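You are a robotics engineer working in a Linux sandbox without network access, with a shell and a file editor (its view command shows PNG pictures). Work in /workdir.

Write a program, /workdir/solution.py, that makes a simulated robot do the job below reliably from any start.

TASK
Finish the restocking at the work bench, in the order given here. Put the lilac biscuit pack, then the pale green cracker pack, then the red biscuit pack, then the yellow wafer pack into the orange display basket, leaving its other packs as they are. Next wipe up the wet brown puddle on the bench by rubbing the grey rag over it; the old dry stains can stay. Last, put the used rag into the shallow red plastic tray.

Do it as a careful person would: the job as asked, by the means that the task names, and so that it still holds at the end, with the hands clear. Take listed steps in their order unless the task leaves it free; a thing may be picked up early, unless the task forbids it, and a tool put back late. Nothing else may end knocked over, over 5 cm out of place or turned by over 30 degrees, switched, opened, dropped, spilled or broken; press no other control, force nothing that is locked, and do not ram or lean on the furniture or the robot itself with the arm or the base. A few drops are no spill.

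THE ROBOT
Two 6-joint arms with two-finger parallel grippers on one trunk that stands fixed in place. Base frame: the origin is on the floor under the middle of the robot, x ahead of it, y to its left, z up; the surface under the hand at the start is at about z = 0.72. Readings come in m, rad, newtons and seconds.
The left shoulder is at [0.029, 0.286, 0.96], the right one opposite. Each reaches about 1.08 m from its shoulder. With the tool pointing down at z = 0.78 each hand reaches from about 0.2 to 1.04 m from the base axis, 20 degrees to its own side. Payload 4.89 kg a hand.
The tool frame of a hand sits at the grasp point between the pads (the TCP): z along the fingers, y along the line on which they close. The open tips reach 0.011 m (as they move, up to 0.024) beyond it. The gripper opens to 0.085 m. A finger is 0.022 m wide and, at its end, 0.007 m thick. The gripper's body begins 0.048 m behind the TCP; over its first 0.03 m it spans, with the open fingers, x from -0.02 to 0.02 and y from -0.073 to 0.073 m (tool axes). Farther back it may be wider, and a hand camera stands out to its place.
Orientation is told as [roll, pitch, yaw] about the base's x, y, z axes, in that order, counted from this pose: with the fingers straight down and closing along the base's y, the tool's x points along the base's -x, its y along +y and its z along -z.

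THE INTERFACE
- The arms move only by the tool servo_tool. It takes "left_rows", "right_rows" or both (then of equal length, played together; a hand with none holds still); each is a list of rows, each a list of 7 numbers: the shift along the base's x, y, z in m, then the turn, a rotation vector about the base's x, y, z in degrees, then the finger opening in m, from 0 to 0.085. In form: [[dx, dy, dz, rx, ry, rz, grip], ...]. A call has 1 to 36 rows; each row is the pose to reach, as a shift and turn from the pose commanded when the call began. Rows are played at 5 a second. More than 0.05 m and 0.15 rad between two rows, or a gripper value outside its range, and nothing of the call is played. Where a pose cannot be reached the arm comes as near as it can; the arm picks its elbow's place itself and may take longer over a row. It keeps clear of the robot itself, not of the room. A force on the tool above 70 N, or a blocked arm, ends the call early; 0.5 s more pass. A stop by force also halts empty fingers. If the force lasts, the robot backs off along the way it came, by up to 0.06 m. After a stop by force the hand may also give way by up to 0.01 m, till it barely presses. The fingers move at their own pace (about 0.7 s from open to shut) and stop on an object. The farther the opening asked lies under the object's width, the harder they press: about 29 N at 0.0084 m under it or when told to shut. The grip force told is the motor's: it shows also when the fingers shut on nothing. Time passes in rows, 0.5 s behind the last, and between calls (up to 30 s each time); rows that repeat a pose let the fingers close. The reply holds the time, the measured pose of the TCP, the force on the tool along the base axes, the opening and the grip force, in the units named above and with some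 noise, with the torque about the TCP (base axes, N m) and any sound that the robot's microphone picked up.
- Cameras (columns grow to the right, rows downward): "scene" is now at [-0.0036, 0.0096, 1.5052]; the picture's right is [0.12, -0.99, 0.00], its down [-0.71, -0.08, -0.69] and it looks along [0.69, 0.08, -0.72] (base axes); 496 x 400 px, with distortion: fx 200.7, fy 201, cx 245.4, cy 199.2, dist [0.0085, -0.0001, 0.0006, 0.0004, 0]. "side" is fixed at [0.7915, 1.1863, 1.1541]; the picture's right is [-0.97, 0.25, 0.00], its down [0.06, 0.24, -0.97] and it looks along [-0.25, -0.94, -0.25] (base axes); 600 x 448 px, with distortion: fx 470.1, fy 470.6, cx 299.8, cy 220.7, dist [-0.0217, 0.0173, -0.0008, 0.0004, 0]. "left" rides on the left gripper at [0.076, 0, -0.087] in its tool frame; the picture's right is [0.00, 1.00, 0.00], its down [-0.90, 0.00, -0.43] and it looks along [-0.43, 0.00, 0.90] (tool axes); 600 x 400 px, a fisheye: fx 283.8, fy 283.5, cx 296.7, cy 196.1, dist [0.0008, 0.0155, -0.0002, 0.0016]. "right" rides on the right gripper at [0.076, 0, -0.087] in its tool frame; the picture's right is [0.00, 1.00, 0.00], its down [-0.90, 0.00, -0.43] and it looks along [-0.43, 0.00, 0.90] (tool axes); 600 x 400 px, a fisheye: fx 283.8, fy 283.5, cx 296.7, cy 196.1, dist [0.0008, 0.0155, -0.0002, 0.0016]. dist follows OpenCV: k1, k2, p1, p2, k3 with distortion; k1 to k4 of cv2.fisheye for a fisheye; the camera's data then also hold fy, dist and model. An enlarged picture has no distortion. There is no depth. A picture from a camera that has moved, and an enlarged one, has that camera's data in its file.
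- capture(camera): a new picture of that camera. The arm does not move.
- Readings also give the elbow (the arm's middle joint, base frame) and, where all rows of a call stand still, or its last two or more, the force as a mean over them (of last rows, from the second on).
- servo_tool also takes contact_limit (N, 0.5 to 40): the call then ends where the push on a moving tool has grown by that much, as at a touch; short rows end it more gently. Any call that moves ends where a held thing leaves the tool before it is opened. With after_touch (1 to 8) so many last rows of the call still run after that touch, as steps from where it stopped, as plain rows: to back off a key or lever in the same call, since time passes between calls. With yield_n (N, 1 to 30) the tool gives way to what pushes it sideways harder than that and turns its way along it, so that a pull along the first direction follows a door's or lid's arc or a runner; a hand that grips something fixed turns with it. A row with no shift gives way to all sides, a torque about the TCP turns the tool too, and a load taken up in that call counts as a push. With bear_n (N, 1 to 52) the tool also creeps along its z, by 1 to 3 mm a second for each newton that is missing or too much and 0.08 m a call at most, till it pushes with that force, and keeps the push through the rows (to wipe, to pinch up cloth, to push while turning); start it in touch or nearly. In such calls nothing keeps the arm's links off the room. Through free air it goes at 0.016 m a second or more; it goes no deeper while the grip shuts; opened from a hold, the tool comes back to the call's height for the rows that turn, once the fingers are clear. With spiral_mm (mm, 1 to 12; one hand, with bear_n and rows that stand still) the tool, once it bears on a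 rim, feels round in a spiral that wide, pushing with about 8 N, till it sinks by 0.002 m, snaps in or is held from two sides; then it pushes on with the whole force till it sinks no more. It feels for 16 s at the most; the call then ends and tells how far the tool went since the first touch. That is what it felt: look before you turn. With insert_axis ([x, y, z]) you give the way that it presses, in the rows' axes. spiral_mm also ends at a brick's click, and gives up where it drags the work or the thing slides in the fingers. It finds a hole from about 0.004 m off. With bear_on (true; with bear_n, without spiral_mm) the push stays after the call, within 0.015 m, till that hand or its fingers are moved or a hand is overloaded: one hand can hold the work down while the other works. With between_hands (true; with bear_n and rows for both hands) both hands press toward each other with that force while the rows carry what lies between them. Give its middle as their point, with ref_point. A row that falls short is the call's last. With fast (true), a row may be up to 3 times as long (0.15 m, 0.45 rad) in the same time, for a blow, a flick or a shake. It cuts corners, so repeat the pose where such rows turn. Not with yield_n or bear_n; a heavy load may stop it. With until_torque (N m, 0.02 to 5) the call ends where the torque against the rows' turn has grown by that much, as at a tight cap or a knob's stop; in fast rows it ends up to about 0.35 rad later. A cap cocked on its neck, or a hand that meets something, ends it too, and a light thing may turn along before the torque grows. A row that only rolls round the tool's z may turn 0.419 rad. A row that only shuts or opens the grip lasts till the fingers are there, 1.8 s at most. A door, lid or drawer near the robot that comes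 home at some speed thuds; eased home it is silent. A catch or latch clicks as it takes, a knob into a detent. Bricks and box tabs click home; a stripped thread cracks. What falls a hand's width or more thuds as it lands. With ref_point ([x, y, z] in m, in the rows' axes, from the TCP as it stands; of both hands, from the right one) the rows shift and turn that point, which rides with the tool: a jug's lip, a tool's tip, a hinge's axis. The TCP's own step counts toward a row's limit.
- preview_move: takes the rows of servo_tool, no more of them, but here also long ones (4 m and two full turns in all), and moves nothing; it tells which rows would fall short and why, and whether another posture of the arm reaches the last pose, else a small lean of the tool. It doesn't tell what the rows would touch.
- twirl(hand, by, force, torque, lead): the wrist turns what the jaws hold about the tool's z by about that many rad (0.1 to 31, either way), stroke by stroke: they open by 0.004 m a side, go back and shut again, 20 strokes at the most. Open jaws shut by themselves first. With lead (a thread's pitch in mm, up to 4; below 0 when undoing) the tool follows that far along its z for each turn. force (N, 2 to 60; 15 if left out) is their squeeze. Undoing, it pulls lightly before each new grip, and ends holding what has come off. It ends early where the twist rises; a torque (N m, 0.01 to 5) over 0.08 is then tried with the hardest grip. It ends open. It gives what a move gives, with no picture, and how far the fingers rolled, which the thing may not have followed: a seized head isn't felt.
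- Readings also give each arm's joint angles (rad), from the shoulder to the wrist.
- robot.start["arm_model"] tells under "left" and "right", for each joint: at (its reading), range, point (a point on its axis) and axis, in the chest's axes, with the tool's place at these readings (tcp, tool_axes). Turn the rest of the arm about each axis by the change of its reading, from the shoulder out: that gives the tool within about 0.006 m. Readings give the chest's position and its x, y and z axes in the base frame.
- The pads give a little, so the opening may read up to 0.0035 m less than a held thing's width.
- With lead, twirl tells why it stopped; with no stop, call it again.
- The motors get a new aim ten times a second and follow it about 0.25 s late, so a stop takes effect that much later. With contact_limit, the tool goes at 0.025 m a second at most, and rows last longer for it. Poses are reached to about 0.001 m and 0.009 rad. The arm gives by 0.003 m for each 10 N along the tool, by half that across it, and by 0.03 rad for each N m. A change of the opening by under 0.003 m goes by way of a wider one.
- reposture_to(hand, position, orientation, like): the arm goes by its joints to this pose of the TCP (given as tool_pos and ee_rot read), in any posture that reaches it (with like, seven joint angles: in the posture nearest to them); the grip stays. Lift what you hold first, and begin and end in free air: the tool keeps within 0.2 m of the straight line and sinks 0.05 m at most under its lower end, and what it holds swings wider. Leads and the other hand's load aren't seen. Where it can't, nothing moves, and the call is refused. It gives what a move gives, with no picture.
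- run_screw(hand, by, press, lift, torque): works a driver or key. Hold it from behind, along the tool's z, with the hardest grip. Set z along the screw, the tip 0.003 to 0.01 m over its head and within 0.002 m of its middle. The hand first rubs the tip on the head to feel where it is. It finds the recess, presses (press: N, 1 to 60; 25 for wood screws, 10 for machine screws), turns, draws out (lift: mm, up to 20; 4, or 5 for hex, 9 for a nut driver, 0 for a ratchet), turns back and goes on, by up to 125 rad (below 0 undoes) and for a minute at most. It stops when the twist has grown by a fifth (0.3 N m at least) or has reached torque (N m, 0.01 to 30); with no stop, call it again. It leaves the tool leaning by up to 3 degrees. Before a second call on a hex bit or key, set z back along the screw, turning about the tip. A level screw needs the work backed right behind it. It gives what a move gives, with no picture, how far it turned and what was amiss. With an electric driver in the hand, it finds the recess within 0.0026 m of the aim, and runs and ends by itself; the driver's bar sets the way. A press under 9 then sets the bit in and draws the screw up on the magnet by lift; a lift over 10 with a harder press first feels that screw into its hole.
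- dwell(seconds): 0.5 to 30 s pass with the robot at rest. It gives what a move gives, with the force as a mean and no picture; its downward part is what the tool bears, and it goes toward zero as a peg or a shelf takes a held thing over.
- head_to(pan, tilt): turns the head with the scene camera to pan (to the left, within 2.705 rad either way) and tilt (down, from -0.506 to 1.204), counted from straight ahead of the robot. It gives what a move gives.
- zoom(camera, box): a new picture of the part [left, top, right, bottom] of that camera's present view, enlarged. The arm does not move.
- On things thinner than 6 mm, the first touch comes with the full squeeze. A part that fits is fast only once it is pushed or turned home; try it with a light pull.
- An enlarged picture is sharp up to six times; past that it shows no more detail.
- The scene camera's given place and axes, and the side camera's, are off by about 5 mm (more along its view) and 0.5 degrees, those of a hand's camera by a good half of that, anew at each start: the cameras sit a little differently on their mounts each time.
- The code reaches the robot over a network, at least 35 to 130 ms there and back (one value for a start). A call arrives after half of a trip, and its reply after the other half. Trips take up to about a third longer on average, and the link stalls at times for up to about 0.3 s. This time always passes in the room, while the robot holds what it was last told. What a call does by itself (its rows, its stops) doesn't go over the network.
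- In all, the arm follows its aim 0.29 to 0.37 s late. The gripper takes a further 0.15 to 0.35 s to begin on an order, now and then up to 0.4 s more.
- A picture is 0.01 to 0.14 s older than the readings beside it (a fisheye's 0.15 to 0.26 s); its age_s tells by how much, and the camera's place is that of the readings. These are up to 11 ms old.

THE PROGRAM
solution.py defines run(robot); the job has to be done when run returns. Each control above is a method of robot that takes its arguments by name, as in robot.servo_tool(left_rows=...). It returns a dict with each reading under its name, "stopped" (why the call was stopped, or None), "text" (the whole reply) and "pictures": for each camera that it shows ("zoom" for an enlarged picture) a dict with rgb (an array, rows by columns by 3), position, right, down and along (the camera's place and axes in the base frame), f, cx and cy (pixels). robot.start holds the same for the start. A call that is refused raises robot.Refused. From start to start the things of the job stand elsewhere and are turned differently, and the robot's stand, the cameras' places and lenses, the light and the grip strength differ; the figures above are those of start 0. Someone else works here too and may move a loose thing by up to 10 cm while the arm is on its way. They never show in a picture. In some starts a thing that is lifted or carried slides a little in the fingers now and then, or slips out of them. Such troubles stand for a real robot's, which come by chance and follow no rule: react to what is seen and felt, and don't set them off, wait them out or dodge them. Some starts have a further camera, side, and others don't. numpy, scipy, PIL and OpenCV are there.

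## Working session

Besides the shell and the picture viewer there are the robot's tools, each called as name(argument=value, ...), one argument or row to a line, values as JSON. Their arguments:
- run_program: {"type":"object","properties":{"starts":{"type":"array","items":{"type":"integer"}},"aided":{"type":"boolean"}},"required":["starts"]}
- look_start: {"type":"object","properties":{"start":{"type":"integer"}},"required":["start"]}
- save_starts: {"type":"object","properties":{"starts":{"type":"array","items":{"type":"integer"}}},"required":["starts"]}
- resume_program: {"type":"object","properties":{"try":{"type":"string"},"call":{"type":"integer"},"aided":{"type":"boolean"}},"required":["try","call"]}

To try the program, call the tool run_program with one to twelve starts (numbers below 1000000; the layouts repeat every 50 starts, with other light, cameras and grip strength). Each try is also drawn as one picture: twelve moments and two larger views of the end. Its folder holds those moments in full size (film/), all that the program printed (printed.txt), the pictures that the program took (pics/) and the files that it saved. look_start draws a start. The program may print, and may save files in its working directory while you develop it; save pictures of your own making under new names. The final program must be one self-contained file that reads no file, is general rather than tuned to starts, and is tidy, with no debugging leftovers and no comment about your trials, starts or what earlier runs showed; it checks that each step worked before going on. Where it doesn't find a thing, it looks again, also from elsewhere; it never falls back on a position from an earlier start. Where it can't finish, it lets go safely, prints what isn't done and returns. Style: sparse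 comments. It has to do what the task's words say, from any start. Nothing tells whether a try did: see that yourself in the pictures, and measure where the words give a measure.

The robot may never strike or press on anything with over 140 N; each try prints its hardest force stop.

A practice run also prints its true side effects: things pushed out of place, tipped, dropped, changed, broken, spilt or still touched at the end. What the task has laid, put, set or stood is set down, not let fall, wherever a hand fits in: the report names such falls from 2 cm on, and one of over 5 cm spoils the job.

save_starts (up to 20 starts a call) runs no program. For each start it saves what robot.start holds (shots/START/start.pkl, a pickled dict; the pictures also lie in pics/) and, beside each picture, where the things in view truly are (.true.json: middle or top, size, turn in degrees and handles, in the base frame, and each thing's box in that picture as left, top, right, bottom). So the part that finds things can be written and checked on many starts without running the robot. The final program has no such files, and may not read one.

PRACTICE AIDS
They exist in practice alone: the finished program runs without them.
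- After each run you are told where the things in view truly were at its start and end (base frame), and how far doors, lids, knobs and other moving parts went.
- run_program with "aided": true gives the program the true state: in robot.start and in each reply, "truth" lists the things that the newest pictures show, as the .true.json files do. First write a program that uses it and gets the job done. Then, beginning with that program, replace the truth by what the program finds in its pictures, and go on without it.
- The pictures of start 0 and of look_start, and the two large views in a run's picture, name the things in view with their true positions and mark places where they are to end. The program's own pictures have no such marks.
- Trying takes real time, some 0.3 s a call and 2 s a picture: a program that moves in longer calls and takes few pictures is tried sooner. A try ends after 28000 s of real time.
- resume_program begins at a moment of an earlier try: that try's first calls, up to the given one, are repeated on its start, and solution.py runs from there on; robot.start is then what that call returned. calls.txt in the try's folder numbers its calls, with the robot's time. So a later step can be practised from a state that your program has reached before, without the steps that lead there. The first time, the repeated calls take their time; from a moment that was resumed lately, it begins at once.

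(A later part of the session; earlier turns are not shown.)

```bash
cd /workdir && cat dev/build.sh && wc -l dev/p*.py && cat dev/p1_vision.py
```

```text
cd /workdir/dev; cat p1_vision.py p2_plan.py p3_job.py > lib.py
if [ "$1" = final ]; then cp lib.py ../solution.py; else cat lib.py p9_debug.py $2 > ../solution.py; fi
python3 -c "import lib"
  647 dev/p1_vision.py
  296 dev/p2_plan.py
  720 dev/p3_job.py
   60 dev/p9_debug.py
   13 dev/pud.py
 1736 total
"""Put four packs into the display basket, wipe up the puddle, and lay the rag in the tray."""
import copy
from collections import namedtuple
from contextlib import suppress
from functools import cached_property

import cv2
import numpy as np
from scipy import ndimage
from scipy.spatial.transform import Rotation

Kind = namedtuple("Kind", "name colour length width height")
PACKS = (
    Kind("lilac biscuit pack", "lilac", 0.092, 0.068, 0.011),
    Kind("pale green cracker pack", "green", 0.092, 0.068, 0.011),
    Kind("red biscuit pack", "red", 0.120, 0.055, 0.013),
    Kind("yellow wafer pack", "yellow", 0.120, 0.055, 0.009),
)
TRAY = Kind("red tray", "dark red", 0.270, 0.170, 0.028)

BENCH_Z = 0.72
FLOOR_Z = BENCH_Z + 0.006
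RIM_Z = BENCH_Z + 0.164
LIP_Z = BENCH_Z + 0.074
STOCK_Z = FLOOR_Z + 0.056
CLUTTER_Z = BENCH_Z + 0.09
# Basket frame: x along its length, y toward the high back wall.
RIM_SIDE, RIM_BACK, RIM_FRONT, RIM_CORNER = 0.23, 0.1925, 0.179, 0.062
FLARE = 0.22

SIDE = {"left": 1, "right": -1}
OPEN = 0.085
FINGER_HALF, FINGER_THICKNESS = 0.011, 0.007
EDGE_BIAS = np.array([0.0014, 0.0, 0.0008])  # the fingers' lit faces blend into a pale bench
UP = np.array([0.0, 0.0, 1.0])


# ---------------------------------------------------------------- geometry

def wrap(angle, period=2 * np.pi):
    return (angle + period / 2) % period - period / 2


def unit(v):
    return v / (np.linalg.norm(v, axis=-1, keepdims=True) + 1e-12)


def ramp(x, zero, one):
    return np.clip((x - zero) / (one - zero), 0, 1)


def at_height(xy, z):
    xy = np.asarray(xy, float)[..., :2]
    return np.concatenate([xy, np.broadcast_to(z, xy.shape[:-1])[..., None]], -1)


def to_world(pose, xy):
    """Points given in the frame of a planar pose (x, y, yaw), or of each of many poses."""
    pose, xy = np.asarray(pose, float), np.asarray(xy, float)
    x, y, yaw = pose.T[..., None] if pose.ndim > 1 else pose
    c, s = np.cos(yaw), np.sin(yaw)
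    return np.stack([x + c * xy[..., 0] - s * xy[..., 1], y + s * xy[..., 0] + c * xy[..., 1]], -1)


def to_local(pose, points):
    dx, dy = points[..., 0] - pose[0], points[..., 1] - pose[1]
    c, s = np.cos(pose[2]), np.sin(pose[2])
    return np.stack([c * dx + s * dy, c * dy - s * dx], -1)


def corner_distance(a, b):
    """Signed distance to the region where a <= 0 and b <= 0."""
    return np.hypot(np.maximum(a, 0), np.maximum(b, 0)) + np.minimum(np.maximum(a, b), 0)


def half_size(kind):
    return np.array([kind.length, kind.width]) / 2


def outline_distance(kind, pose, points):
    local = np.abs(to_local(pose, points))
    return corner_distance(local[..., 0] - kind.length / 2, local[..., 1] - kind.width / 2)


def tray_push(tray, points):
    """Distance of points from the tray, and the directions that lead away from it."""
    gap = outline_distance(TRAY, tray, points)
    slope = [outline_distance(TRAY, tray, points + step) - gap for step in 0.001 * np.eye(2)]
    return gap, unit(np.stack(slope, -1))


def tool_axes(rpy):
    return Rotation.from_euler("xyz", rpy).as_matrix() * [-1, 1, -1]


def tip_reach(opening):
    """How far the finger tips stand beyond the TCP."""
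    return np.sqrt(0.0572 ** 2 - (opening / 2 - 0.0055) ** 2) - 0.0326


def maximise(score, start, span, rounds=4, steps=7):
    """Coarse-to-fine grid search; score takes an array of trials."""
    best, span = np.array(start, float), np.array(span, float)
    offsets = np.stack(np.meshgrid(*[np.linspace(-1, 1, steps)] * len(best)), -1)
    offsets = offsets.reshape(-1, len(best))
    for _ in range(rounds):
        trials = best + offsets * span
        values = score(trials)
        best, span = trials[values.argmax()], span * 0.45
    return best, float(values.max())


def sample(image, uv, border=cv2.BORDER_CONSTANT):
    count, channels = uv.size // 2, image.shape[2:]
    rows = np.zeros((count // 512 + 1, 512, 2), np.float32)
    rows.reshape(-1, 2)[:count] = uv.reshape(-1, 2)
    values = cv2.remap(np.asarray(image, np.float32), rows, None, cv2.INTER_LINEAR, borderMode=border)
    return values.reshape(-1, *channels)[:count].reshape(uv.shape[:-1] + channels)


def blur(image, sigma):
    return cv2.GaussianBlur(np.asarray(image, np.float32), (0, 0), sigma)


class Grid:
    """A top-down raster; rows run along x and columns along y."""

    def __init__(self, centre, half, cell):
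        self.cell = cell
        self.origin = np.asarray(centre[:2], float) - half
        self.shape = tuple(int(2 * h / cell) + 1 for h in np.broadcast_to(half, 2))
        self.xy = self.origin + cell * np.moveaxis(np.indices(self.shape), 0, -1)

    def read(self, values, points):
        cells = (points[..., :2] - self.origin) / self.cell
        return sample(values, cells[..., ::-1], cv2.BORDER_REPLICATE)

    def marked(self, points):
        mask = np.zeros(self.shape, bool)
        cells = ((points - self.origin) / self.cell).round().astype(int)
        mask[tuple(cells.clip(0, np.array(self.shape) - 1).T)] = True
        return mask

    def area(self, mask):
        return float(mask.sum()) * self.cell ** 2

    def distance(self, mask):
        """Signed distance to a mask, negative inside it."""
        outside, inside = (np.minimum(cv2.distanceTransform(m.astype(np.uint8), cv2.DIST_L2, 5), 1e4)
                           for m in (~mask, mask))
        return np.where(mask, 0.5 - inside, outside - 0.5) * self.cell

    def grown(self, mask, radius):
        return self.distance(mask) < radius

    def closed(self, mask, radius):
        return self.grown(self.grown(mask, radius), -radius)

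    def opened(self, mask, radius):
        return self.grown(self.grown(mask, -radius), radius)

    def blobs(self, mask, least, most=np.inf):
        labels, _ = ndimage.label(mask)
        areas = np.bincount(labels.ravel()) * self.cell ** 2
        return [labels == i for i in np.argsort(-areas) if i and least <= areas[i] <= most]

    def large(self, mask, least):
        return np.any([np.zeros_like(mask), *self.blobs(mask, least)], 0)

    def hull(self, mask):
        filled = np.zeros(self.shape, np.uint8)
        if mask.any():
            cv2.fillConvexPoly(filled, cv2.convexHull(cv2.findNonZero(mask.astype(np.uint8))), 1)
        return filled > 0

    def rectangle(self, mask):
        """Pose of the smallest rectangle round a mask, with yaw along its longer side."""
        (x, y), (a, b), angle = cv2.minAreaRect((self.xy[mask] * 1000).astype(np.float32))
        return np.array([x / 1000, y / 1000, np.radians(angle if a >= b else angle + 90)])


WORKSPACE = Grid((0.68, 0.0), (0.52, 0.85), 0.0025)
BASKET_FLOOR = Grid((0.0, 0.0), (0.24, 0.20), 0.002)


# ---------------------------------------------------------------- pictures

def project(picture, points):
    rays = points - picture["position"]
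    x, y, z = (rays @ np.asarray(picture[axis]) for axis in ("right", "down", "along"))
    k, model = picture.get("dist"), picture.get("model")
    if model == "fisheye":
        radius = np.hypot(x, y) + 1e-12
        angle = np.arctan2(radius, z)
        a2 = np.minimum(angle ** 2, 2.0)
        scale = angle * (1 + a2 * (k[0] + a2 * (k[1] + a2 * (k[2] + a2 * k[3])))) / radius
        u, v = x * scale, y * scale
    else:
        u, v = x / np.maximum(z, 1e-3), y / np.maximum(z, 1e-3)
        if k is not None:
            r2 = np.minimum(u * u + v * v, 4.0)
            scale = 1 + r2 * (k[0] + r2 * (k[1] + r2 * k[4])) + 2 * (k[2] * v + k[3] * u)
            u, v = u * scale + k[3] * r2, v * scale + k[2] * r2
    return np.stack([picture["f"] * u + picture["cx"],
                     picture.get("fy", picture["f"]) * v + picture["cy"]], -1)


class View:
    """A picture whose colours are taken relative to the bench top's, with the robot masked out."""

    def __init__(self, picture, robot_spheres, white=None, whole_bench=None):
        self.picture, self.whole_bench = picture, whole_bench
        raw = picture["rgb"].astype(np.float32)
        self.clear = self._clear_of(robot_spheres) & (raw.max(2) > 8)
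        spots = at_height(Grid((0.56, 0.0), (0.26, 0.5), 0.01).xy, BENCH_Z)
        colours = self.at(raw, spots)[self.at(self.clear, spots) > 0.99]
        if white is None:
            pale = colours[(colours.min(1) > 0.6 * colours.max(1)) & (colours.max(1) > 90)]
            white = np.median(pale if len(pale) > 30 else raw.reshape(-1, 3), 0) + 1e-3
        levels = colours / white
        levels = levels[(levels.min(1) > 0.93 * levels.max(1)) & (levels.min(1) > 0.6)]
        self.white = white * (np.median(levels) if len(levels) > 200 else 1)
        rgb, clipped = raw / self.white, raw > 252
        # A clipped channel is taken to be at least as bright as the others.
        least = np.where(clipped, rgb.max(2, keepdims=True), rgb).min(2, keepdims=True)
        self.rgb = blur(np.where(clipped, np.maximum(rgb, least), rgb), 0.7)
        self.glare = clipped[..., 0] & clipped[..., 1]
        hue, self.sat, self.value = cv2.split(cv2.cvtColor(self.rgb, cv2.COLOR_RGB2HSV))
        self.hue = np.where(hue > 300, hue - 360, hue)

    def _clear_of(self, spheres):
        picture = self.picture
        hidden = np.zeros(picture["rgb"].shape[:2], np.uint8)
        turns = np.linspace(0, 2 * np.pi, 16, endpoint=False)[:, None]
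        for *centre, radius in spheres:
            ray = centre - np.asarray(picture["position"])
            if ray @ picture["along"] > 1.5 * radius:
                a = unit(np.cross(ray, picture["down"]))
                ring = centre + radius * (np.cos(turns) * a + np.sin(turns) * unit(np.cross(ray, a)))
                cv2.fillConvexPoly(hidden, project(picture, ring).clip(-2e4, 2e4).astype(np.int32), 1)
        return hidden == 0

    def at(self, image, points):
        return sample(image, project(self.picture, points))

    def top_down(self, image, grid, z=BENCH_Z):
        return self.at(image, at_height(grid.xy, z))

    def seen(self, grid, z=BENCH_Z):
        return self.top_down(self.clear, grid, z) > 0.99

    def hue_near(self, middle, half, fade=4):
        return ramp(np.abs(self.hue - middle), half + fade, half)

    def likeness(self, colour, in_shade=False):
        """How much each pixel looks like a colour, from 0 to 1."""
        sat, value = self.sat, self.value * (2 if in_shade else 1)
        if colour == "lilac":
            return self.hue_near(248, 32, 15) * ramp(sat, 0.05, 0.115) * ramp(sat, 0.45, 0.35) \
                * ramp(value, 0.4, 0.55)
        if colour == "green":
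            return self.hue_near(135, 35, 20) * ramp(sat, 0.04, 0.11) * ramp(sat, 0.36, 0.28) \
                * ramp(value, 0.35, 0.5)
        if colour == "red":
            return self.hue_near(-3, 14) * ramp(sat, 0.12, 0.4) * ramp(value, 0.35, 0.5)
        if colour == "dark red":
            return self.hue_near(-4, 16) * ramp(sat, 0.15, 0.5) * ramp(value, 0.15, 0.25)
        if colour == "yellow":
            return self.hue_near(61, 11) * ramp(sat, 0.12, 0.5) * ramp(value, 0.45, 0.6)
        if colour == "orange":
            return self.hue_near(39, 8) * ramp(sat, 0.25, 0.6) * ramp(value, 0.25, 0.4)
        if colour == "brown":
            return self.hue_near(31, 8) * ramp(sat, 0.1, 0.45) * ramp(value, 0.25, 0.35)
        return ramp(sat, 0.16, 0.1) * ramp(value, 0.62, 0.78)

    @cached_property
    def bare(self):
        """The part of the workspace where bare bench top shows."""
        pale = (self.top_down(self.likeness("bench"), WORKSPACE) > 0.5) & self.seen(WORKSPACE)
        return WORKSPACE.large(WORKSPACE.opened(pale, 0.008), 0.03)

    @cached_property
    def bench(self):
        """The bench top in view, with all that lies on it."""
        return self.whole_bench & self.seen(WORKSPACE)


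def mount_error(view, tcp, axes, opening):
    """Offset of a hand camera in tool axes, told by where its open fingers show, and the fit."""
    tip, inner, step = tip_reach(opening), opening / 2, 0.0007
    edges = [((FINGER_HALF, inner + t, tip), (0, 0, 1.5)) for t in np.linspace(0.0015, 0.005, 6)]
    edges += [((t, inner, tip), (0, -1, 0.5)) for t in np.linspace(-0.008, 0.008, 5)]
    edges += [((-FINGER_HALF, inner, tip - t), (-1, -0.7, 0)) for t in np.linspace(0.004, 0.026, 5)]
    points, normals = (np.vstack([part, part * [1, -1, 1]]) @ axes.T
                       for part in np.array(edges).transpose(1, 0, 2))
    light = ramp(view.value, 0.2, 0.9)

    def contrast(offsets, spread):
        middle = tcp + points - (offsets @ axes.T)[:, None]
        return (view.at(light, middle + spread * normals)
                - view.at(light, middle - spread * normals)).mean(1)

    offset, _ = maximise(lambda o: contrast(o, step) + contrast(o, 2.5 * step) / 2,
                         [0, 0, 0], [0.009] * 3, steps=13)
    return offset - EDGE_BIAS, float(contrast(offset[None], 2.5 * step)[0])


# ---------------------------------------------------------------- finding things

Outline = namedtuple("Outline", "pose base contrast sharpness")
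Rag = namedtuple("Rag", "points core folds")


def find_bench(views):
    """The bench top: the rectangle round what shows as bare from more than one place."""
    grid = WORKSPACE
    bare = grid.opened(np.sum([view.bare for view in views], 0) > 1, 0.025)
    if not bare.any():
        return None
    local = np.abs(to_local(grid.rectangle(bare), grid.xy))
    return (local <= local[bare].max(0)).all(-1)


def fit_outline(view, likeness, kind, seeds, base):
    """Fit a rectangle of known size that lies at a given height."""
    z = base + kind.height * (0.85 if kind is TRAY else 0.6)
    along = np.linspace(-0.85, 0.85, 12)
    normals = np.repeat([[1, 0], [-1, 0], [0, 1], [0, -1]], len(along), 0)
    edge = (normals + np.tile(along, 4)[:, None] * np.abs(normals[:, ::-1])) * half_size(kind)

    def contrast(poses, spread):
        inside, outside = (at_height(to_world(poses, edge + s * normals), z) for s in (-spread, spread))
        weight = 0.4 + 0.6 * view.at(view.clear, outside)
        return ((view.at(likeness, inside) - view.at(likeness, outside)) * weight).mean(1)

    seeds = np.array(seeds, float)
    seed = seeds[(contrast(seeds, 0.004) + contrast(seeds, 0.01)).argmax()]
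    pose, sharpness = maximise(lambda p: sum(contrast(p, s) for s in (0.001, 0.003, 0.006)),
                               seed, [0.015, 0.015, 0.12], rounds=5)
    return Outline(pose, base, max(contrast(pose[None], s)[0] for s in (0.0035, 0.007)), sharpness)


def find_outlines(view, likeness, kind, grid, region, base):
    """Fits to all patches of a colour that are about as large as the thing."""
    image = view.top_down(likeness * view.clear, grid, base + 0.7 * kind.height) * region
< truncated lines 356-368 >
...and outline_distance(kind, fit.pose, frame) < 0 for fit in fits):
                continue
            # Part of the thing may be hidden, so each corner of what shows is tried as a true corner.
            seeds = []
            for turned in (frame, frame + np.pi / 2 * UP):
                slack = half_size(kind) - np.abs(to_local(turned, grid.xy[blob])).max(0)
                shifts = slack * [[0, 0], [1, 1], [1, -1], [-1, 1], [-1, -1]]
                seeds.extend(at_height(to_world(turned, shifts), turned[2]))
            fits.append(fit_outline(view, likeness, kind, seeds, base))
    return fits


def stands_out(view, kind, fit):
    """Whether an outline is strong, or at least has bare bench all round it."""
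    points = Grid(fit.pose, kind.length, 0.003).xy
    ring = at_height(points[np.abs(outline_distance(kind, fit.pose, points) - 0.014) < 0.006], BENCH_Z)
    seen = view.at(view.clear, ring)
    return fit.contrast > 0.75 or view.at(view.likeness("bench"), ring) @ seen > 0.7 * seen.sum()


def find_on_bench(view, kind, least, accept=lambda fit: True, last_pose=None):
    """Outline of the pack or tray of this kind on the bench, or None."""
    off_bench = WORKSPACE.distance(view.bench)
    likeness = view.likeness(kind.colour, in_shade=last_pose is not None)
    fits = find_outlines(view, likeness, kind, WORKSPACE, off_bench < 0.05, BENCH_Z)
    if last_pose is not None:
        fits.append(fit_outline(view, likeness, kind, [last_pose], BENCH_Z))
    fits = [fit for fit in fits if fit.contrast > least and accept(fit)
            and WORKSPACE.read(off_bench, fit.pose[None])[0] < kind.width / 3]
    return max(fits, key=lambda fit: fit.sharpness, default=None)


def find_in_basket(view, kind, basket):
    """Outline of a pack that lies in the basket at any height, or None."""
    grid = Grid(basket, 0.28, 0.0025)
    inside = (np.abs(to_local(basket, grid.xy)) < [0.21, 0.16]).all(-1)
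    likeness = view.likeness(kind.colour) * ~view.glare
    fits = [fit for base in np.linspace(FLOOR_Z, STOCK_Z, 6)
            for fit in find_outlines(view, likeness, kind, grid, inside, base) if fit.contrast > 0.35]
    if not fits:
        return None
    best = max(fits, key=lambda fit: fit.sharpness)
    bases = np.unique(np.maximum(best.base + np.linspace(-0.009, 0.009, 7), FLOOR_Z))
    return max((fit_outline(view, likeness, kind, [best.pose], base) for base in bases),
               key=lambda fit: fit.sharpness)


def shows_at(view, kind, pose, top):
    """Whether a pack's colour, or glare that would hide it, runs along the inside of its outline."""
    points = Grid(pose, 0.07, 0.002).xy
    border = points[np.abs(outline_distance(kind, pose, points) + 0.005) < 0.005]
    return view.at(np.maximum(view.likeness(kind.colour), view.glare), at_height(border, top)).mean() > 0.3


def rim_outline():
    """Points on the outer edge of the basket's rim: places, outward normals, heights."""
    half = [(x, RIM_BACK, 0, 1, RIM_Z) for x in np.linspace(0.01, 0.16, 9)]
    half += [(RIM_SIDE - RIM_CORNER * (1 - np.cos(a)), RIM_BACK - RIM_CORNER * (1 - np.sin(a)),
              np.cos(a), np.sin(a), RIM_Z) for a in np.radians([22, 45, 68])]
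    half += [(RIM_SIDE, y, 1, 0, RIM_Z) for y in np.linspace(-0.075, 0.12, 12)]
    half += [(x, -RIM_FRONT, 0, -1, LIP_Z) for x in np.linspace(0.015, 0.14, 5)]
    points = np.vstack([half, np.array(half) * [-1, 1, -1, 1, 1]])
    return points[:, :2], points[:, 2:4], points[:, 4]


def rim_contrast(view, orange, poses, spread):
    """How well the rim is orange and what lies just outside the basket's silhouette is not."""
    edge, normals, z = rim_outline()
    inside, outside = (at_height(to_world(poses, edge + s * normals), z) for s in (-spread, spread))
    flare = FLARE * (z - BENCH_Z)[:, None]
    foot = at_height(to_world(poses, edge + (spread - flare) * normals), BENCH_Z)
    sight = view.picture["position"] - outside
    wall_shows = (sight * unit(outside - inside)).sum(-1) > FLARE * sight[..., 2]
    outside = np.where(wall_shows[..., None], foot, outside)
    return ((view.at(orange, inside) - view.at(orange, outside)) * view.at(view.clear, outside)).mean(1)


def find_basket(views):
    """Rough pose of the basket from any views, or None."""
    oranges = [view.likeness("orange") for view in views]
    votes = sum(view.top_down(orange, WORKSPACE, LIP_Z) for view, orange in zip(views, oranges))
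    votes = ndimage.uniform_filter(votes, int(0.35 / WORKSPACE.cell))
    middle = WORKSPACE.xy[np.unravel_index(votes.argmax(), votes.shape)]

    def score(poses):
        return sum(rim_contrast(view, orange, poses, 0.011) for view, orange in zip(views, oranges))

    places = Grid(middle, 0.15, 0.012).xy.reshape(-1, 2)
    seeds = []
    for yaw in np.radians(np.arange(0, 360, 6)):
        poses = at_height(places, yaw)
        values = score(poses)
        seeds.append((values.max(), poses[values.argmax()]))
    seeds.sort(key=lambda seed: -seed[0])
    pose, value = max((maximise(score, seed, [0.012, 0.012, 0.06], 3) for _, seed in seeds[:6]),
                      key=lambda fit: fit[1])
    return pose if value > 0.3 else None


def rim_fit(view, pose):
    """The share of the rim in view that fits a pose of the basket."""
    edge, normals, z = rim_outline()
    seen = view.at(view.clear, at_height(to_world(pose, edge + 0.005 * normals), z)).mean()
    return float(rim_contrast(view, view.likeness("orange"), pose[None], 0.005)[0] / max(seen, 0.3))


def refine_basket(view, pose):
    """Pose of the basket from a view above it, and how well it fits."""
    orange = view.likeness("orange")
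    pose, _ = maximise(lambda p: rim_contrast(view, orange, p, 0.009), pose, [0.03, 0.03, 0.12], 1, 11)
    pose, _ = maximise(lambda p: sum(rim_contrast(view, orange, p, s) for s in (0.0015, 0.004)),
                       pose, [0.01, 0.01, 0.04], steps=9)
    return pose, rim_fit(view, pose)


def basket_has_moved(view, pose):
    """Whether the rim in a close view fits clearly better somewhere else."""
    orange = view.likeness("orange")

    def best(span, steps):
        return maximise(lambda p: rim_contrast(view, orange, p, 0.009), pose, span, 3, steps)[1]

    return best([0.11, 0.11, 0.2], 13) > 1.2 * best([0.002, 0.002, 0.01], 3) + 0.05


def find_stock(view, basket):
    """Where the basket's own packs stand, as a mask on its floor, and what part of that was seen."""
    grid = BASKET_FLOOR
    # Near zero for any blend of the orange lattice and the bench under it.
    purple = view.rgb @ np.float32([1, -2, 1]) / (view.rgb.sum(2) + 0.05)
    inside = (np.abs(grid.xy) < [0.19, 0.14]).all(-1)
    stock, seen = inside.copy(), np.zeros_like(inside)
    # A standing pack hides the floor under it as well as a plane near its top.
    for z in (FLOOR_Z + 0.004, STOCK_Z - 0.018):
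        points = at_height(to_world(basket, grid.xy), z)
        clear = (view.at(view.clear, points) > 0.99) & inside
        if not clear.any():
            continue
        tint = view.at(purple, points)
        foreign = grid.large((tint > np.percentile(blur(tint, 3)[clear], 40) + 0.065) & clear, 0.0002)
        foreign = grid.opened(ndimage.binary_fill_holes(grid.closed(foreign, 0.008)), 0.008)
        stock &= np.any([~clear] + [grid.hull(blob) for blob in grid.blobs(foreign, 0.001)], 0)
        seen |= clear
    return stock, seen


def find_puddle(view):
    """Points of the wet puddle: the deepest brown patch that has bare bench round it."""
    grid = WORKSPACE
    brown = view.top_down(view.likeness("brown"), grid)
    bare, bench = view.bare, view.bench
    best, best_area = None, 0.0003
    for blob in grid.blobs(grid.closed((brown > 0.25) & bench, 0.005), 0.0005, 0.03):
        gap = grid.distance(blob)
        deep = grid.area(blob & (brown > 0.6))
        if bare[(gap > 0.008) & (gap < 0.02)].mean() > 0.6 and deep > best_area:
            best, best_area = blob, deep
    return None if best is None else grid.xy[ndimage.binary_fill_holes(best)]


def find_rag(view, tray, near):
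    """Points of the rag, those well inside its edge and the middle of its folds, or None."""
    grid, z = WORKSPACE, BENCH_Z + 0.012
    bare, bench = view.bare, view.bench
    if not bare.any():
        return None
    value, sat = view.top_down(view.value, grid, z), view.top_down(view.sat, grid, z)
    neutral = (sat < 0.1) | (sat < 0.25) & (view.top_down(view.hue_near(45, 40), grid, z) > 0.5)
    size = int(0.3 / grid.cell)
    light = (ndimage.uniform_filter(value * bare, size) + 0.01) \
        / (ndimage.uniform_filter(bare.astype(float), size) + 0.01)
    grey = grid.grown(bench, -0.006) & (value < 0.8 * light) & neutral
    if tray is not None:
        grey |= (outline_distance(TRAY, tray, grid.xy) < -0.004) & view.seen(grid, z) & (sat < 0.3)
    red = view.top_down(view.likeness(TRAY.colour, in_shade=True), grid, z) > 0.6
    cloth = grid.opened(grid.closed(grid.opened(grey, 0.004), 0.008) & ~red, 0.014)
    shade = np.log(value + 0.05)
    mottle = np.abs(blur(shade, 1.0) - blur(shade, 3.0))
    best, best_score = None, 0.0
    for blob in grid.blobs(cloth, 0.004, 0.09):
        core = grid.grown(ndimage.binary_fill_holes(blob), -0.018)
        # Shadows are smooth, cloth is not.
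        score = ramp(np.median(mottle[core]), 0.008, 0.016) * grid.area(core) if core.any() else 0
        if near is not None:
            score /= 1 + (np.linalg.norm(grid.xy[blob].mean(0) - near[:2]) / 0.15) ** 2
        if score > best_score:
            best, best_score = (blob, core), score
    if best is None:
        return None
    blob, core = best
    return Rag(grid.xy[blob], grid.xy[core], np.average(grid.xy[core], 0, mottle[core] ** 2))


def bared_share(view, points):
    """How much of the place where the rag lay now shows as bare bench or tray."""
    grid = Grid(points.mean(0), 0.25, WORKSPACE.cell)
    place = grid.grown(grid.closed(grid.marked(points), 0.005), -0.012) & view.seen(grid)
    bare = grid.opened(view.top_down(view.likeness("bench") + view.likeness(TRAY.colour), grid) > 0.5, 0.008)
    return (bare & place).sum() / max(place.sum(), 1)


def find_clutter(view):
    """Bulky things on the bench, which the hand has to keep off."""
    grid = WORKSPACE
    bulky = (view.top_down(view.sat, grid) > 0.2) & view.bench
    return grid.large(grid.opened(grid.closed(bulky, 0.005), 0.036), 0.008)


def brown_tint(view, grid):
    """How much browner than the bench round it each cell is, and which cells can be judged."""
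    rgb = blur(view.top_down(view.rgb, grid), 0.0015 / grid.cell)
    tint = (rgb[..., 0] + rgb[..., 1] - 2 * rgb[..., 2]) / (rgb[..., 0] + rgb[..., 1] + 1e-3)
    seen = grid.grown(view.seen(grid), -0.006) & (rgb.max(2) > 0.4)
    plain = seen & (np.abs(tint) < 0.08)
    for limit in (0.025, 0.015):
        ground = blur(tint * plain, 0.025 / grid.cell) / (blur(plain, 0.025 / grid.cell) + 1e-4)
        plain = seen & (np.abs(tint - ground) < limit)
    return tint - ground, seen


# ---------------------------------------------------------------- the arm's shape

UPPER_ARM, FOREARM, WRIST_LINK, WRIST_OFFSET, HAND_LENGTH = 0.425, 0.392, 0.1, 0.134, 0.242
Posture = namedtuple("Posture", "heading stretch roll wrist knuckle forearm_end elbow across")


def shoulder(hand):
    return np.array([0.06, 0.42 * SIDE[hand], 0.96])


def posture(hand, tcp, axes):
    """The elbow-up posture for one pose of the tool, or for each of many."""
    wrist = tcp - HAND_LENGTH * axes[..., 2]
    x, y, _ = np.moveaxis(wrist - shoulder(hand), -1, 0)
    heading = np.arctan2(y, x) + SIDE[hand] * np.arcsin(np.minimum(WRIST_OFFSET / np.hypot(x, y), 1))
    left = np.stack([-np.sin(heading), np.cos(heading), 0 * heading], -1)
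    link = unit(np.cross(axes[..., 2], left))
    knuckle = wrist - WRIST_LINK * link
    across = SIDE[hand] * left
    span = knuckle + WRIST_OFFSET * across - shoulder(hand)
    stretch = np.linalg.norm(span, axis=-1, keepdims=True)
    along = (stretch ** 2 + UPPER_ARM ** 2 - FOREARM ** 2) / (2 * stretch)
    rise = np.sqrt(np.maximum(UPPER_ARM ** 2 - along ** 2, 0))
    elbow = shoulder(hand) + (along * span + rise * np.cross(span, left)) / stretch
    roll = np.arctan2(-(axes[..., 1] * link).sum(-1), -(axes[..., 0] * link).sum(-1))
    return Posture(heading, stretch[..., 0], roll, wrist, knuckle, shoulder(hand) + span, elbow, across)


def hand_spheres(opening):
    """The gripper with its camera as spheres (x, y, z, radius) in tool axes."""
    inner, tip = opening / 2, tip_reach(opening)
    finger = [(0.005, inner + 0.005, tip - 0.006, 0.0075), (0.005, inner + 0.007, tip - 0.018, 0.009),
              (0.005, inner + 0.007, tip - 0.032, 0.009)]
    finger += list(np.linspace((0.011, inner + 0.0225, tip - 0.053, 0.01), (0.011, 0.06, -0.088, 0.011), 3))
    spheres = [np.array(finger) * [a, b, 1, 1] for a in (1, -1) for b in (1, -1)]
    spheres.append([(0, 0, -z, 0.04) for z in np.linspace(0.115, HAND_LENGTH, 6)])
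    spheres.append([(-0.042, y, -z, 0.019) for y in (-0.008, 0.008) for z in (0.09, 0.11)])
    spheres.append([(0.081, 0, -0.097, 0.02), (0.055, 0, -0.11, 0.013)])
    return np.vstack(spheres)


def arm_spheres(hand, tcp, axes, opening, whole=False):
    """Centres (poses, spheres, 3) and radii of the hand, wrist and forearm, or of the whole arm."""
    local, arm = hand_spheres(opening), posture(hand, tcp, axes)
    # The wrist's sensor does not feel these links, so they are drawn larger than they look.
    overhang = (0 if whole else 0.085) * unit(arm.forearm_end - arm.elbow)
    links = [(arm.wrist, 1.4 * arm.knuckle - 0.4 * arm.wrist, 6, 0.05),
             (arm.knuckle, arm.forearm_end + 0.035 * arm.across, 7, 0.05),
             (arm.forearm_end + overhang, (arm.forearm_end + arm.elbow) / 2, 10, 0.052)]
    if whole:
        inward = -0.138 * arm.across
        links += [(tcp + axes @ [0, 0.045, -0.062], tcp + axes @ [0, -0.045, -0.062], 7, 0.021),
                  (arm.wrist - 0.03 * axes[..., 2], arm.knuckle, 5, 0.055),
                  (arm.forearm_end, arm.elbow, 14, 0.055),
                  (arm.elbow, arm.elbow + 1.2 * inward, 6, 0.075),
                  (arm.elbow + inward, shoulder(hand) + inward, 14, 0.065)]
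    centres = [tcp[:, None] + local[:, :3] @ axes.transpose(0, 2, 1)]
    centres += [np.linspace(a, b, count, axis=1) for a, b, count, _ in links]
    radii = [local[:, 3]] + [np.full(count, radius) for _, _, count, radius in links]
    return np.concatenate(centres, 1), np.concatenate(radii)


def robot_spheres(readings):
    spheres = []
    for hand in SIDE:
        centres, radii = arm_spheres(hand, np.array([readings[hand + "_tool_pos"]]),
                                     tool_axes([readings[hand + "_ee_rot"]]),
                                     readings[hand + "_gripper_width"], whole=True)
        spheres.append(np.column_stack([centres[0], radii * 1.1 + 0.002]))
    return np.vstack(spheres)
```

```bash
cd /workdir && sed -n 345,372p dev/p1_vision.py; echo ......; cat dev/p2_plan.py
```

```text
    image = view.top_down(likeness * view.clear, grid, base + 0.7 * kind.height) * region
    mask, strict = (grid.large(grid.closed(image > level, 0.004), 0.0002) for level in (0.5, 0.9))
    area = kind.length * kind.width
    blobs = [blob for patches in (mask, strict)
             for blob in grid.blobs(grid.opened(ndimage.binary_fill_holes(patches), 0.006), 0.3 * area)]
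    if kind is not TRAY:
        # A pack that lies on its face shows its colour only round a white label.
        blobs += [grid.hull(mask & group) for reach in (0.015, 0.045)
                  for group in grid.blobs(grid.grown(mask, reach), 0.6 * area)]
    fits = []
    for blob in blobs:
        if 0.3 * area <= grid.area(blob) <= 1.8 * area:
            frame = grid.rectangle(blob)
            if any(fit.contrast > 0.7 and outline_distance(kind, fit.pose, frame) < 0 for fit in fits):
                continue
            # Part of the thing may be hidden, so each corner of what shows is tried as a true corner.
            seeds = []
            for turned in (frame, frame + np.pi / 2 * UP):
                slack = half_size(kind) - np.abs(to_local(turned, grid.xy[blob])).max(0)
                shifts = slack * [[0, 0], [1, 1], [1, -1], [-1, 1], [-1, -1]]
                seeds.extend(at_height(to_world(turned, shifts), turned[2]))
            fits.append(fit_outline(view, likeness, kind, seeds, base))
    return fits


def stands_out(view, kind, fit):
    """Whether an outline is strong, or at least has bare bench all round it."""
    points = Grid(fit.pose, kind.length, 0.003).xy
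......


# ---------------------------------------------------------------- planning

STRETCH_RANGE = (0.172, 0.810)
ROLL_LIMIT = 2.9
TIP_GAP = 0.0015
RELEASE_GAP = 0.007
RIM_GAP = 0.005
TRUNK_FRONT, TRUNK_TOP = 0.18, 0.80
IDLE_ARM, IDLE_ARM_RADIUS = np.array([0.10, 0.36]), 0.125
CARRY_Z = RIM_Z + 0.04
PINCH_Z = BENCH_Z + 0.025
WAY_UP = (0, 0.03, 0.065, 0.11, 0.155)

# A grip: the tool's lean about its closing line, and its shift along the pack.
Grip = namedtuple("Grip", "lean shift")
Slide = namedtuple("Slide", "hand tcp rpy way room score")
Plan = namedtuple("Plan", "hand grip place entry rpy spot top clearance score")


def pack_points(kind):
    return at_height([(a, b) for a in (-1, -0.5, 0, 0.5, 1) for b in (-1, 0, 1)] * half_size(kind), 0)


def grip_pose(kind, grip, bottom, turn):
    """TCP and rotation of the hand, for a pack with the middle of its underside at bottom."""
    lean, shift = np.broadcast_arrays(*grip)
    rotation = turn * Rotation.from_rotvec(lean[..., None] * [0, 1, 0])
    tip = np.stack([shift, 0 * shift, TIP_GAP + FINGER_HALF * np.abs(np.sin(lean))], -1)
    return bottom + turn.apply(tip) + rotation.apply(UP) * tip_reach(kind.width), rotation


def lying_pose(kind, grip, pose, base):
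    """TCP and rotation of the hand, for a pack that lies flat."""
    return grip_pose(kind, grip, at_height(pose, base), Rotation.from_rotvec(pose[2] * UP))


def grip_in_hand(view, kind, grip, tcp, rpy):
    """The grip on a held pack as the hand's camera shows it, or None if the pack hangs askew."""
    home, rotation = lying_pose(kind, grip, np.zeros(3), 0)
    turn = rotation * Rotation.from_euler("xyz", rpy).inv()
    moved = copy.copy(view)
    moved.picture = dict(view.picture, position=home + turn.apply(view.picture["position"] - tcp),
                         **{axis: turn.apply(np.array(view.picture[axis])) for axis in ("right", "down", "along")})
    seeds = np.outer(np.linspace(-0.04, 0.04, 17), [1, 0, 0])
    fit = fit_outline(moved, view.likeness(kind.colour), kind, seeds, 0)
    return Grip(grip.lean, grip.shift - fit.pose[0]) if fit.contrast > 0.45 else None


def overreach(hand, tcp, axes):
    arm = posture(hand, tcp, axes)
    return np.maximum.reduce([0 * arm.roll, arm.stretch - STRETCH_RANGE[1],
                              STRETCH_RANGE[0] - arm.stretch, 0.1 * (np.abs(arm.roll) - ROLL_LIMIT)])


def easy_yaw(hand, point, yaw):
    """Of two opposite yaws, the one nearer the middle of the wrist's range."""
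    heading = posture(hand, at_height(point, BENCH_Z), tool_axes([0, 0, 0])).heading
    return heading + wrap(yaw - heading, np.pi)


def upright(hand, point, yaw):
    """Orientation for one yaw or many, leaned just enough to keep the wrist off the shoulder."""
    axis = np.cross(UP, unit(at_height(point[:2] - shoulder(hand)[:2], 0)))
    for angle in np.arange(0, 0.5, 0.02):
        lean = Rotation.from_rotvec(angle * axis)
        if posture(hand, at_height(point, PINCH_Z), tool_axes(lean.as_euler("xyz"))).stretch > 0.185:
            break
    return (lean * Rotation.from_rotvec(np.multiply.outer(easy_yaw(hand, point, yaw), UP))).as_euler("xyz")


def wall_distance(basket, points):
    """Distance to the basket's flared walls."""
    x, y = np.moveaxis(to_local(basket, points), -1, 0)
    top = np.where(y < 0, LIP_Z + (RIM_Z - LIP_Z) * ramp(np.abs(x), 0.11, 0.17), RIM_Z)
    z = np.minimum(points[..., 2], top)
    rise = ramp(z, BENCH_Z, RIM_Z)
    corner = 0.025 + 0.015 * rise
    outward = corner_distance(np.abs(x) - 0.187 - 0.021 * rise + corner,
                              np.abs(y) - 0.134 - 0.035 * rise + corner) - corner
    thickness = 0.01 + (0.014 + 0.055 * (RIM_Z - top)) * ramp(z, BENCH_Z, top)
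    return corner_distance(np.maximum(-outward, outward - thickness), points[..., 2] - top)


def rim_distance(basket, points):
    """Signed distance to the basket as seen from above."""
    local = np.abs(to_local(basket, points)) - [RIM_SIDE, RIM_BACK] + RIM_CORNER
    return corner_distance(local[..., 0], local[..., 1]) - RIM_CORNER


class Scene:
    """What is known of the bench and the basket, and the plans that follow from it."""

    def __init__(self):
        self.basket = None
        self.stock = None
        self.clutter = np.ones(WORKSPACE.shape)
        self.packs = {}
        self.laid = {}
        self.blocked = []
        self.refused, self.rim_gap = [], RIM_GAP
        self.random = np.random.default_rng(0)

    def in_basket(self, point):
        return bool((np.abs(to_local(self.basket, point)) < [0.2, 0.155]).all())

    def opening(self, kind):
        """How wide the fingers are as they come down round a pack."""
        return min(OPEN, kind.width + (0.012 if self.in_basket(self.packs[kind].pose) else 0.022))

    def note_laid(self, kind, outline):
        spot = at_height(to_local(self.basket, outline.pose), outline.pose[2] - self.basket[2])
        self.laid[kind] = spot, outline.base + kind.height

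    def note_obstruction(self, kind, hand, rpy):
        """The fingers did not get down round a pack: the next plan differs, or draws it into the open first."""
        self.refused.append((hand, tool_axes(rpy)))
        self.rim_gap = rim_distance(self.basket, to_world(self.packs[kind].pose, pack_points(kind))).min() + 0.02

    def forget_obstructions(self):
        self.refused, self.rim_gap = [], RIM_GAP

    def support(self, local, margin):
        """Height of what lies in the basket, with the outlines grown by a margin."""
        height = np.full(local.shape[:-1], FLOOR_Z)
        for kind, (spot, top) in self.laid.items():
            height = np.where(outline_distance(kind, spot, local) < margin, np.maximum(height, top), height)
        return height

    def stock_distance(self, points):
        beside = BASKET_FLOOR.read(self.stock, to_local(self.basket, points))
        return corner_distance(beside, points[..., 2] - STOCK_Z)

    def pack_distances(self, kind, points):
        """Distances to the packs of the job other than this one."""
        z, local = points[..., 2], to_local(self.basket, points)
        return [corner_distance(outline_distance(other, lying.pose, points), z - lying.base - other.height)
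                for other, lying in self.packs.items() if other is not kind] \
            + [corner_distance(outline_distance(other, spot, local), z - top)
               for other, (spot, top) in self.laid.items() if other is not kind]

    def room(self, hand, kind, tcp, axes, opening, rises=WAY_UP):
        """Room round the hand as it comes down to a pack, for each of many poses."""
        points, radii = arm_spheres(hand, tcp, axes, opening)
        z = points[..., 2]
        gaps = [wall_distance(self.basket, points + rise * UP) - 0.003 for rise in rises]
        gaps += [self.stock_distance(points) + 0.003,
                 corner_distance(WORKSPACE.read(self.clutter, points), z - CLUTTER_Z),
                 corner_distance(points[..., 0] - TRUNK_FRONT, z - TRUNK_TOP) - 0.01,
                 np.linalg.norm(points[..., :2] - IDLE_ARM * [1, -SIDE[hand]], axis=-1) - IDLE_ARM_RADIUS]
        gaps += [gap + 0.008 for gap in self.pack_distances(kind, points)]
        room = np.minimum((np.minimum.reduce(gaps) - radii).min(1), 0.02)
        for refused_hand, refused_axes in self.refused:
            room -= 0.03 * (refused_hand == hand) * (np.linalg.norm(axes - refused_axes, axis=(1, 2)) < 0.25)
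        return room - 3 * np.maximum(overreach(hand, tcp, axes), overreach(hand, tcp + 0.1 * UP, axes))

    def pick_options(self, hand, kind, grip, slide=np.zeros((1, 3))):
        """The pack's pose as taken from either end, each with the room for the given grips."""
        lying, options = self.packs[kind], []
        # A pack that lies under the basket's rim would catch on it on the way up.
        pack = to_world(lying.pose, pack_points(kind)) + slide[:, None, :2]
        overhead = np.inf if self.in_basket(lying.pose) else rim_distance(self.basket, pack).min(1) - self.rim_gap
        for pose in (lying.pose, lying.pose + np.pi * UP):
            tcp, rotation = lying_pose(kind, Grip(*map(np.atleast_1d, grip)), pose, lying.base)
            axes = rotation.as_matrix() * [-1, 1, -1]
            room = self.room(hand, kind, tcp + slide, axes, self.opening(kind))
            options.append((np.minimum(room, overhead), pose))
        return options

    def evolve(self, score, low, high, count, breed):
        """The best of many random trials, bred further. Trials begin with x, y, yaw, roll and pitch."""
        pool = self.random.uniform(low, high, (count, len(high)))
        pool[:, 3:5] *= self.random.uniform(size=(count, 1))
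        scores = score(pool)
        for spread in np.geomspace(0.2, 0.012, 14):
            # The best of each breed go on, so that no kind of solution dies out early.
            group = np.floor(pool[:, 2] / (np.pi / 4)) + breed(pool)
            order = np.argsort(-scores)
            keep = np.concatenate([order[group[order] == s][:2] for s in np.unique(group)] + [order[:12]])
            children = np.repeat(pool[keep], 16, 0)
            children += self.random.normal(size=children.shape) * (high - low) * spread \
                * self.random.uniform(0.2, 1, (len(children), 1))
            children[:, 2] = wrap(children[:, 2])
            children = children.clip(low, high)
            keep = np.unique(keep)
            pool, scores = np.vstack([pool[keep], children]), np.append(scores[keep], score(children))
        return pool[[scores.argmax()]]

    def _judge_slide(self, hand, kind, trials, off_bench):
        pose, base = self.packs[kind][:2]
        spot, rpy, way = trials[:, :2], trials[:, [3, 4, 2]], at_height(trials[:, 7:], 0)
        axes = tool_axes(rpy)
        # Leaning fingers touch with their lowest edge.
        edge = at_height(-np.clip(axes[:, 2, :2] / 0.1, -1, 1) * [FINGER_HALF, FINGER_THICKNESS], tip_reach(0))
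        tcp = at_height(to_world(pose, spot), base + kind.height) - np.einsum("nij,nj->ni", axes, edge)
        # The hand comes down halfway along the slide, so it can reach under the basket's rim.
        room = np.min([self.room(hand, kind, tcp, axes, 0, (0, 0.03))]
                      + [self.room(hand, kind, tcp + part * way, axes, 0) for part in (0.5, 1)], 0)
        room_after = np.max([option[0] for taker in SIDE
                             for option in self.pick_options(taker, kind, Grip(*trials[:, 5:7].T), way)], 0)

        outline = at_height(to_world(pose, pack_points(kind)), base + 0.004)
        points = outline + np.linspace(0 * way, way, 4)[:, :, None]
        gaps = [wall_distance(self.basket, points), self.stock_distance(points)]
        gaps += [0.15 * gap for gap in self.pack_distances(kind, points)]
        if not self.in_basket(pose):
            gaps += [WORKSPACE.read(self.clutter, points), -WORKSPACE.read(off_bench, points)]
        squeeze = np.maximum(-np.min(gaps, 0).min(-1), 0)
        score = 3 * np.minimum(room, 0.004) + 0.2 * room + 1.3 * np.minimum(room_after, 0.015) \
            - 4 * (squeeze.max(0) - squeeze[0]) - 0.05 * np.linalg.norm(way, axis=1) \
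            - 0.15 * np.linalg.norm(spot, axis=1) - 0.01 * (rpy[:, :2] ** 2).sum(1)
        return tcp, rpy, way, room, score

    def plan_slide(self, hand, kind, bench):
        """Search for a way to draw a pack with the shut fingers to where a hand can take it."""
        off_bench = WORKSPACE.distance(bench)
        high = np.array([*(half_size(kind) - 0.017), np.pi, 0.5, 0.6, 0.5, 0.28 * kind.length, 0.1, 0.1])
        best = self.evolve(lambda trials: self._judge_slide(hand, kind, trials, off_bench)[-1],
                           -high, high, 4000, lambda trials: (trials[:, 7:] > 0) @ [0.1, 0.2])
        return Slide(hand, *(part[0] for part in self._judge_slide(hand, kind, best, off_bench)))

    def _judge(self, hand, kind, trials, held):
        x, y, yaw, roll, pitch, lean, shift, back = trials.T
        grip = Grip(lean, shift)
        turn = Rotation.from_euler("xyz", np.column_stack([roll, pitch, yaw + self.basket[2]]))
        bottom = at_height(to_world(self.basket, trials[:, :2]), 0.0)
        tcp, rotation = grip_pose(kind, grip, bottom, turn)
        axes = rotation.as_matrix() * [-1, 1, -1]

        outline = pack_points(kind)
        pack = bottom[:, None] + outline @ turn.as_matrix().transpose(0, 2, 1)
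        tips = [(a * FINGER_HALF, b * (kind.width / 2 + 0.01), tip_reach(kind.width))
                for a in (-1, 1) for b in (-1, 1)]
        lowest = np.concatenate([pack, tcp[:, None] + np.array(tips) @ axes.transpose(0, 2, 1)], 1)
        height = (self.support(to_local(self.basket, lowest), 0.007) - lowest[..., 2]).max(1)
        rest = self.support(trials[:, :2], -0.016)
        under = self.support(to_local(self.basket, pack), 0.005).max(1)
        fall = height - rest
        off_pile = sum(np.linalg.norm(trials[:, :2] - spot[:2], axis=1)
                       * (outline_distance(other, spot, trials[:, :2]) < 0.02)
                       for other, (spot, _) in self.laid.items())

        tcp, pack = tcp + height[:, None] * UP, pack + height[:, None, None] * UP
        points, radii = arm_spheres(hand, tcp, axes, kind.width + RELEASE_GAP)
        points, radii = np.concatenate([points, pack], 1), np.append(radii, np.full(len(outline), 0.002))
        way_out = at_height(back[:, None] * unit((shoulder(hand) - tcp)[:, :2]), CARRY_Z - pack[..., 2].min(1))
        clearance = np.full(len(trials), 0.022)
        for part in (0, 0.25, 0.5, 0.75):
            moved = points + part * way_out[:, None]
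            gap = wall_distance(self.basket, moved)
            if part < 0.5:
                gap = np.minimum(gap, self.stock_distance(moved))
            clearance = np.minimum(clearance, (gap - radii).min(1))
        clearance -= 3 * (overreach(hand, tcp, axes) + overreach(hand, tcp + way_out, axes))

        # Far spots are filled first, and the bare floor goes before a pile.
        score = np.minimum(clearance, 0.0105 + 0.3 * clearance) - 0.6 * fall - 3 * np.maximum(fall - 0.01, 0) \
            - 0.45 * (rest - FLOOR_Z) - 2 * (under - rest) - 0.08 * off_pile - 0.01 * back \
            + np.where(rest > FLOOR_Z, -0.002, 0.05 * (bottom[:, 0] - self.basket[0]))
        score -= 4 * np.maximum(0.009 - clearance, 0)
        for spot in self.blocked:
            score -= 0.01 * ((np.hypot(x - spot[0], y - spot[1]) < 0.02) & (np.abs(wrap(yaw - spot[2])) < 0.4))
        if not held:
            room = np.maximum(*(room for room, _ in self.pick_options(hand, kind, grip)))
            score -= 0.02 * lean ** 2 + 0.2 * np.abs(shift) + 0.5 * (0.02 - room) + 3 * np.maximum(0.008 - room, 0)
        return Plan(hand, grip, tcp, tcp + way_out, rotation, trials[:, :3], under + kind.height, clearance, score)

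    def plan(self, hand, kind, grip=None):
        """Search for the roomiest way to lay a pack in the basket, with any grip or a given one."""
        high = np.array([0.14, 0.10, np.pi, 0.28, 0.2, 0.5, 0.28 * kind.length, 0.05])
        low = np.append(-high[:-1], 0)
        if grip is not None:
            low[5:7] = high[5:7] = grip
        best = self.evolve(lambda trials: self._judge(hand, kind, trials, grip is not None).score,
                           low, high, 5000, lambda trials: self.support(trials[:, :2], 0.01))
        best = self._judge(hand, kind, best, grip is not None)
        return Plan(hand, Grip(best.grip.lean[0], best.grip.shift[0]), best.place[0], best.entry[0],
                    best.rpy.as_euler("xyz")[0], best.spot[0], best.top[0], best.clearance[0], best.score[0])

    def plan_pinch(self, hand, rag, tray, attempt):
        """TCP and orientation for pinching the rag near its folds, away from the basket and the tray's rim."""
        yaw = 0.8 * attempt
        spots, rpys = rag.core[::7], upright(hand, rag.folds, yaw + np.radians(np.arange(-90, 90, 15)))
        tcps, rpys = at_height(np.tile(spots, (len(rpys), 1)), PINCH_Z), np.repeat(rpys, len(spots), 0)
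        axes = tool_axes(rpys)
        points, radii = arm_spheres(hand, tcps, axes, OPEN)
        room = (wall_distance(self.basket, points) - radii).min(1)
        cost = np.linalg.norm(tcps[:, :2] - rag.folds, axis=1) + 0.01 * np.abs(wrap(rpys[:, 2] - yaw, np.pi)) \
            + 20 * (np.maximum(0.01 - room, 0) + overreach(hand, tcps, axes))
        if tray is not None:
            swept = Grid((0, 0), (FINGER_HALF, 0.05), 0.007).xy.reshape(-1, 2)
            off_rim = outline_distance(TRAY, tray, to_world(at_height(tcps, rpys[:, 2]), swept)) + 0.007
            cost += 4 * np.maximum(0.035 - np.maximum(off_rim.min(1), -off_rim.max(1)), 0)
            tcps[off_rim.min(1) < 0, 2] += max(0.011 - 0.004 * attempt, 0.003)
        return tcps[cost.argmin()], rpys[cost.argmin()]
```

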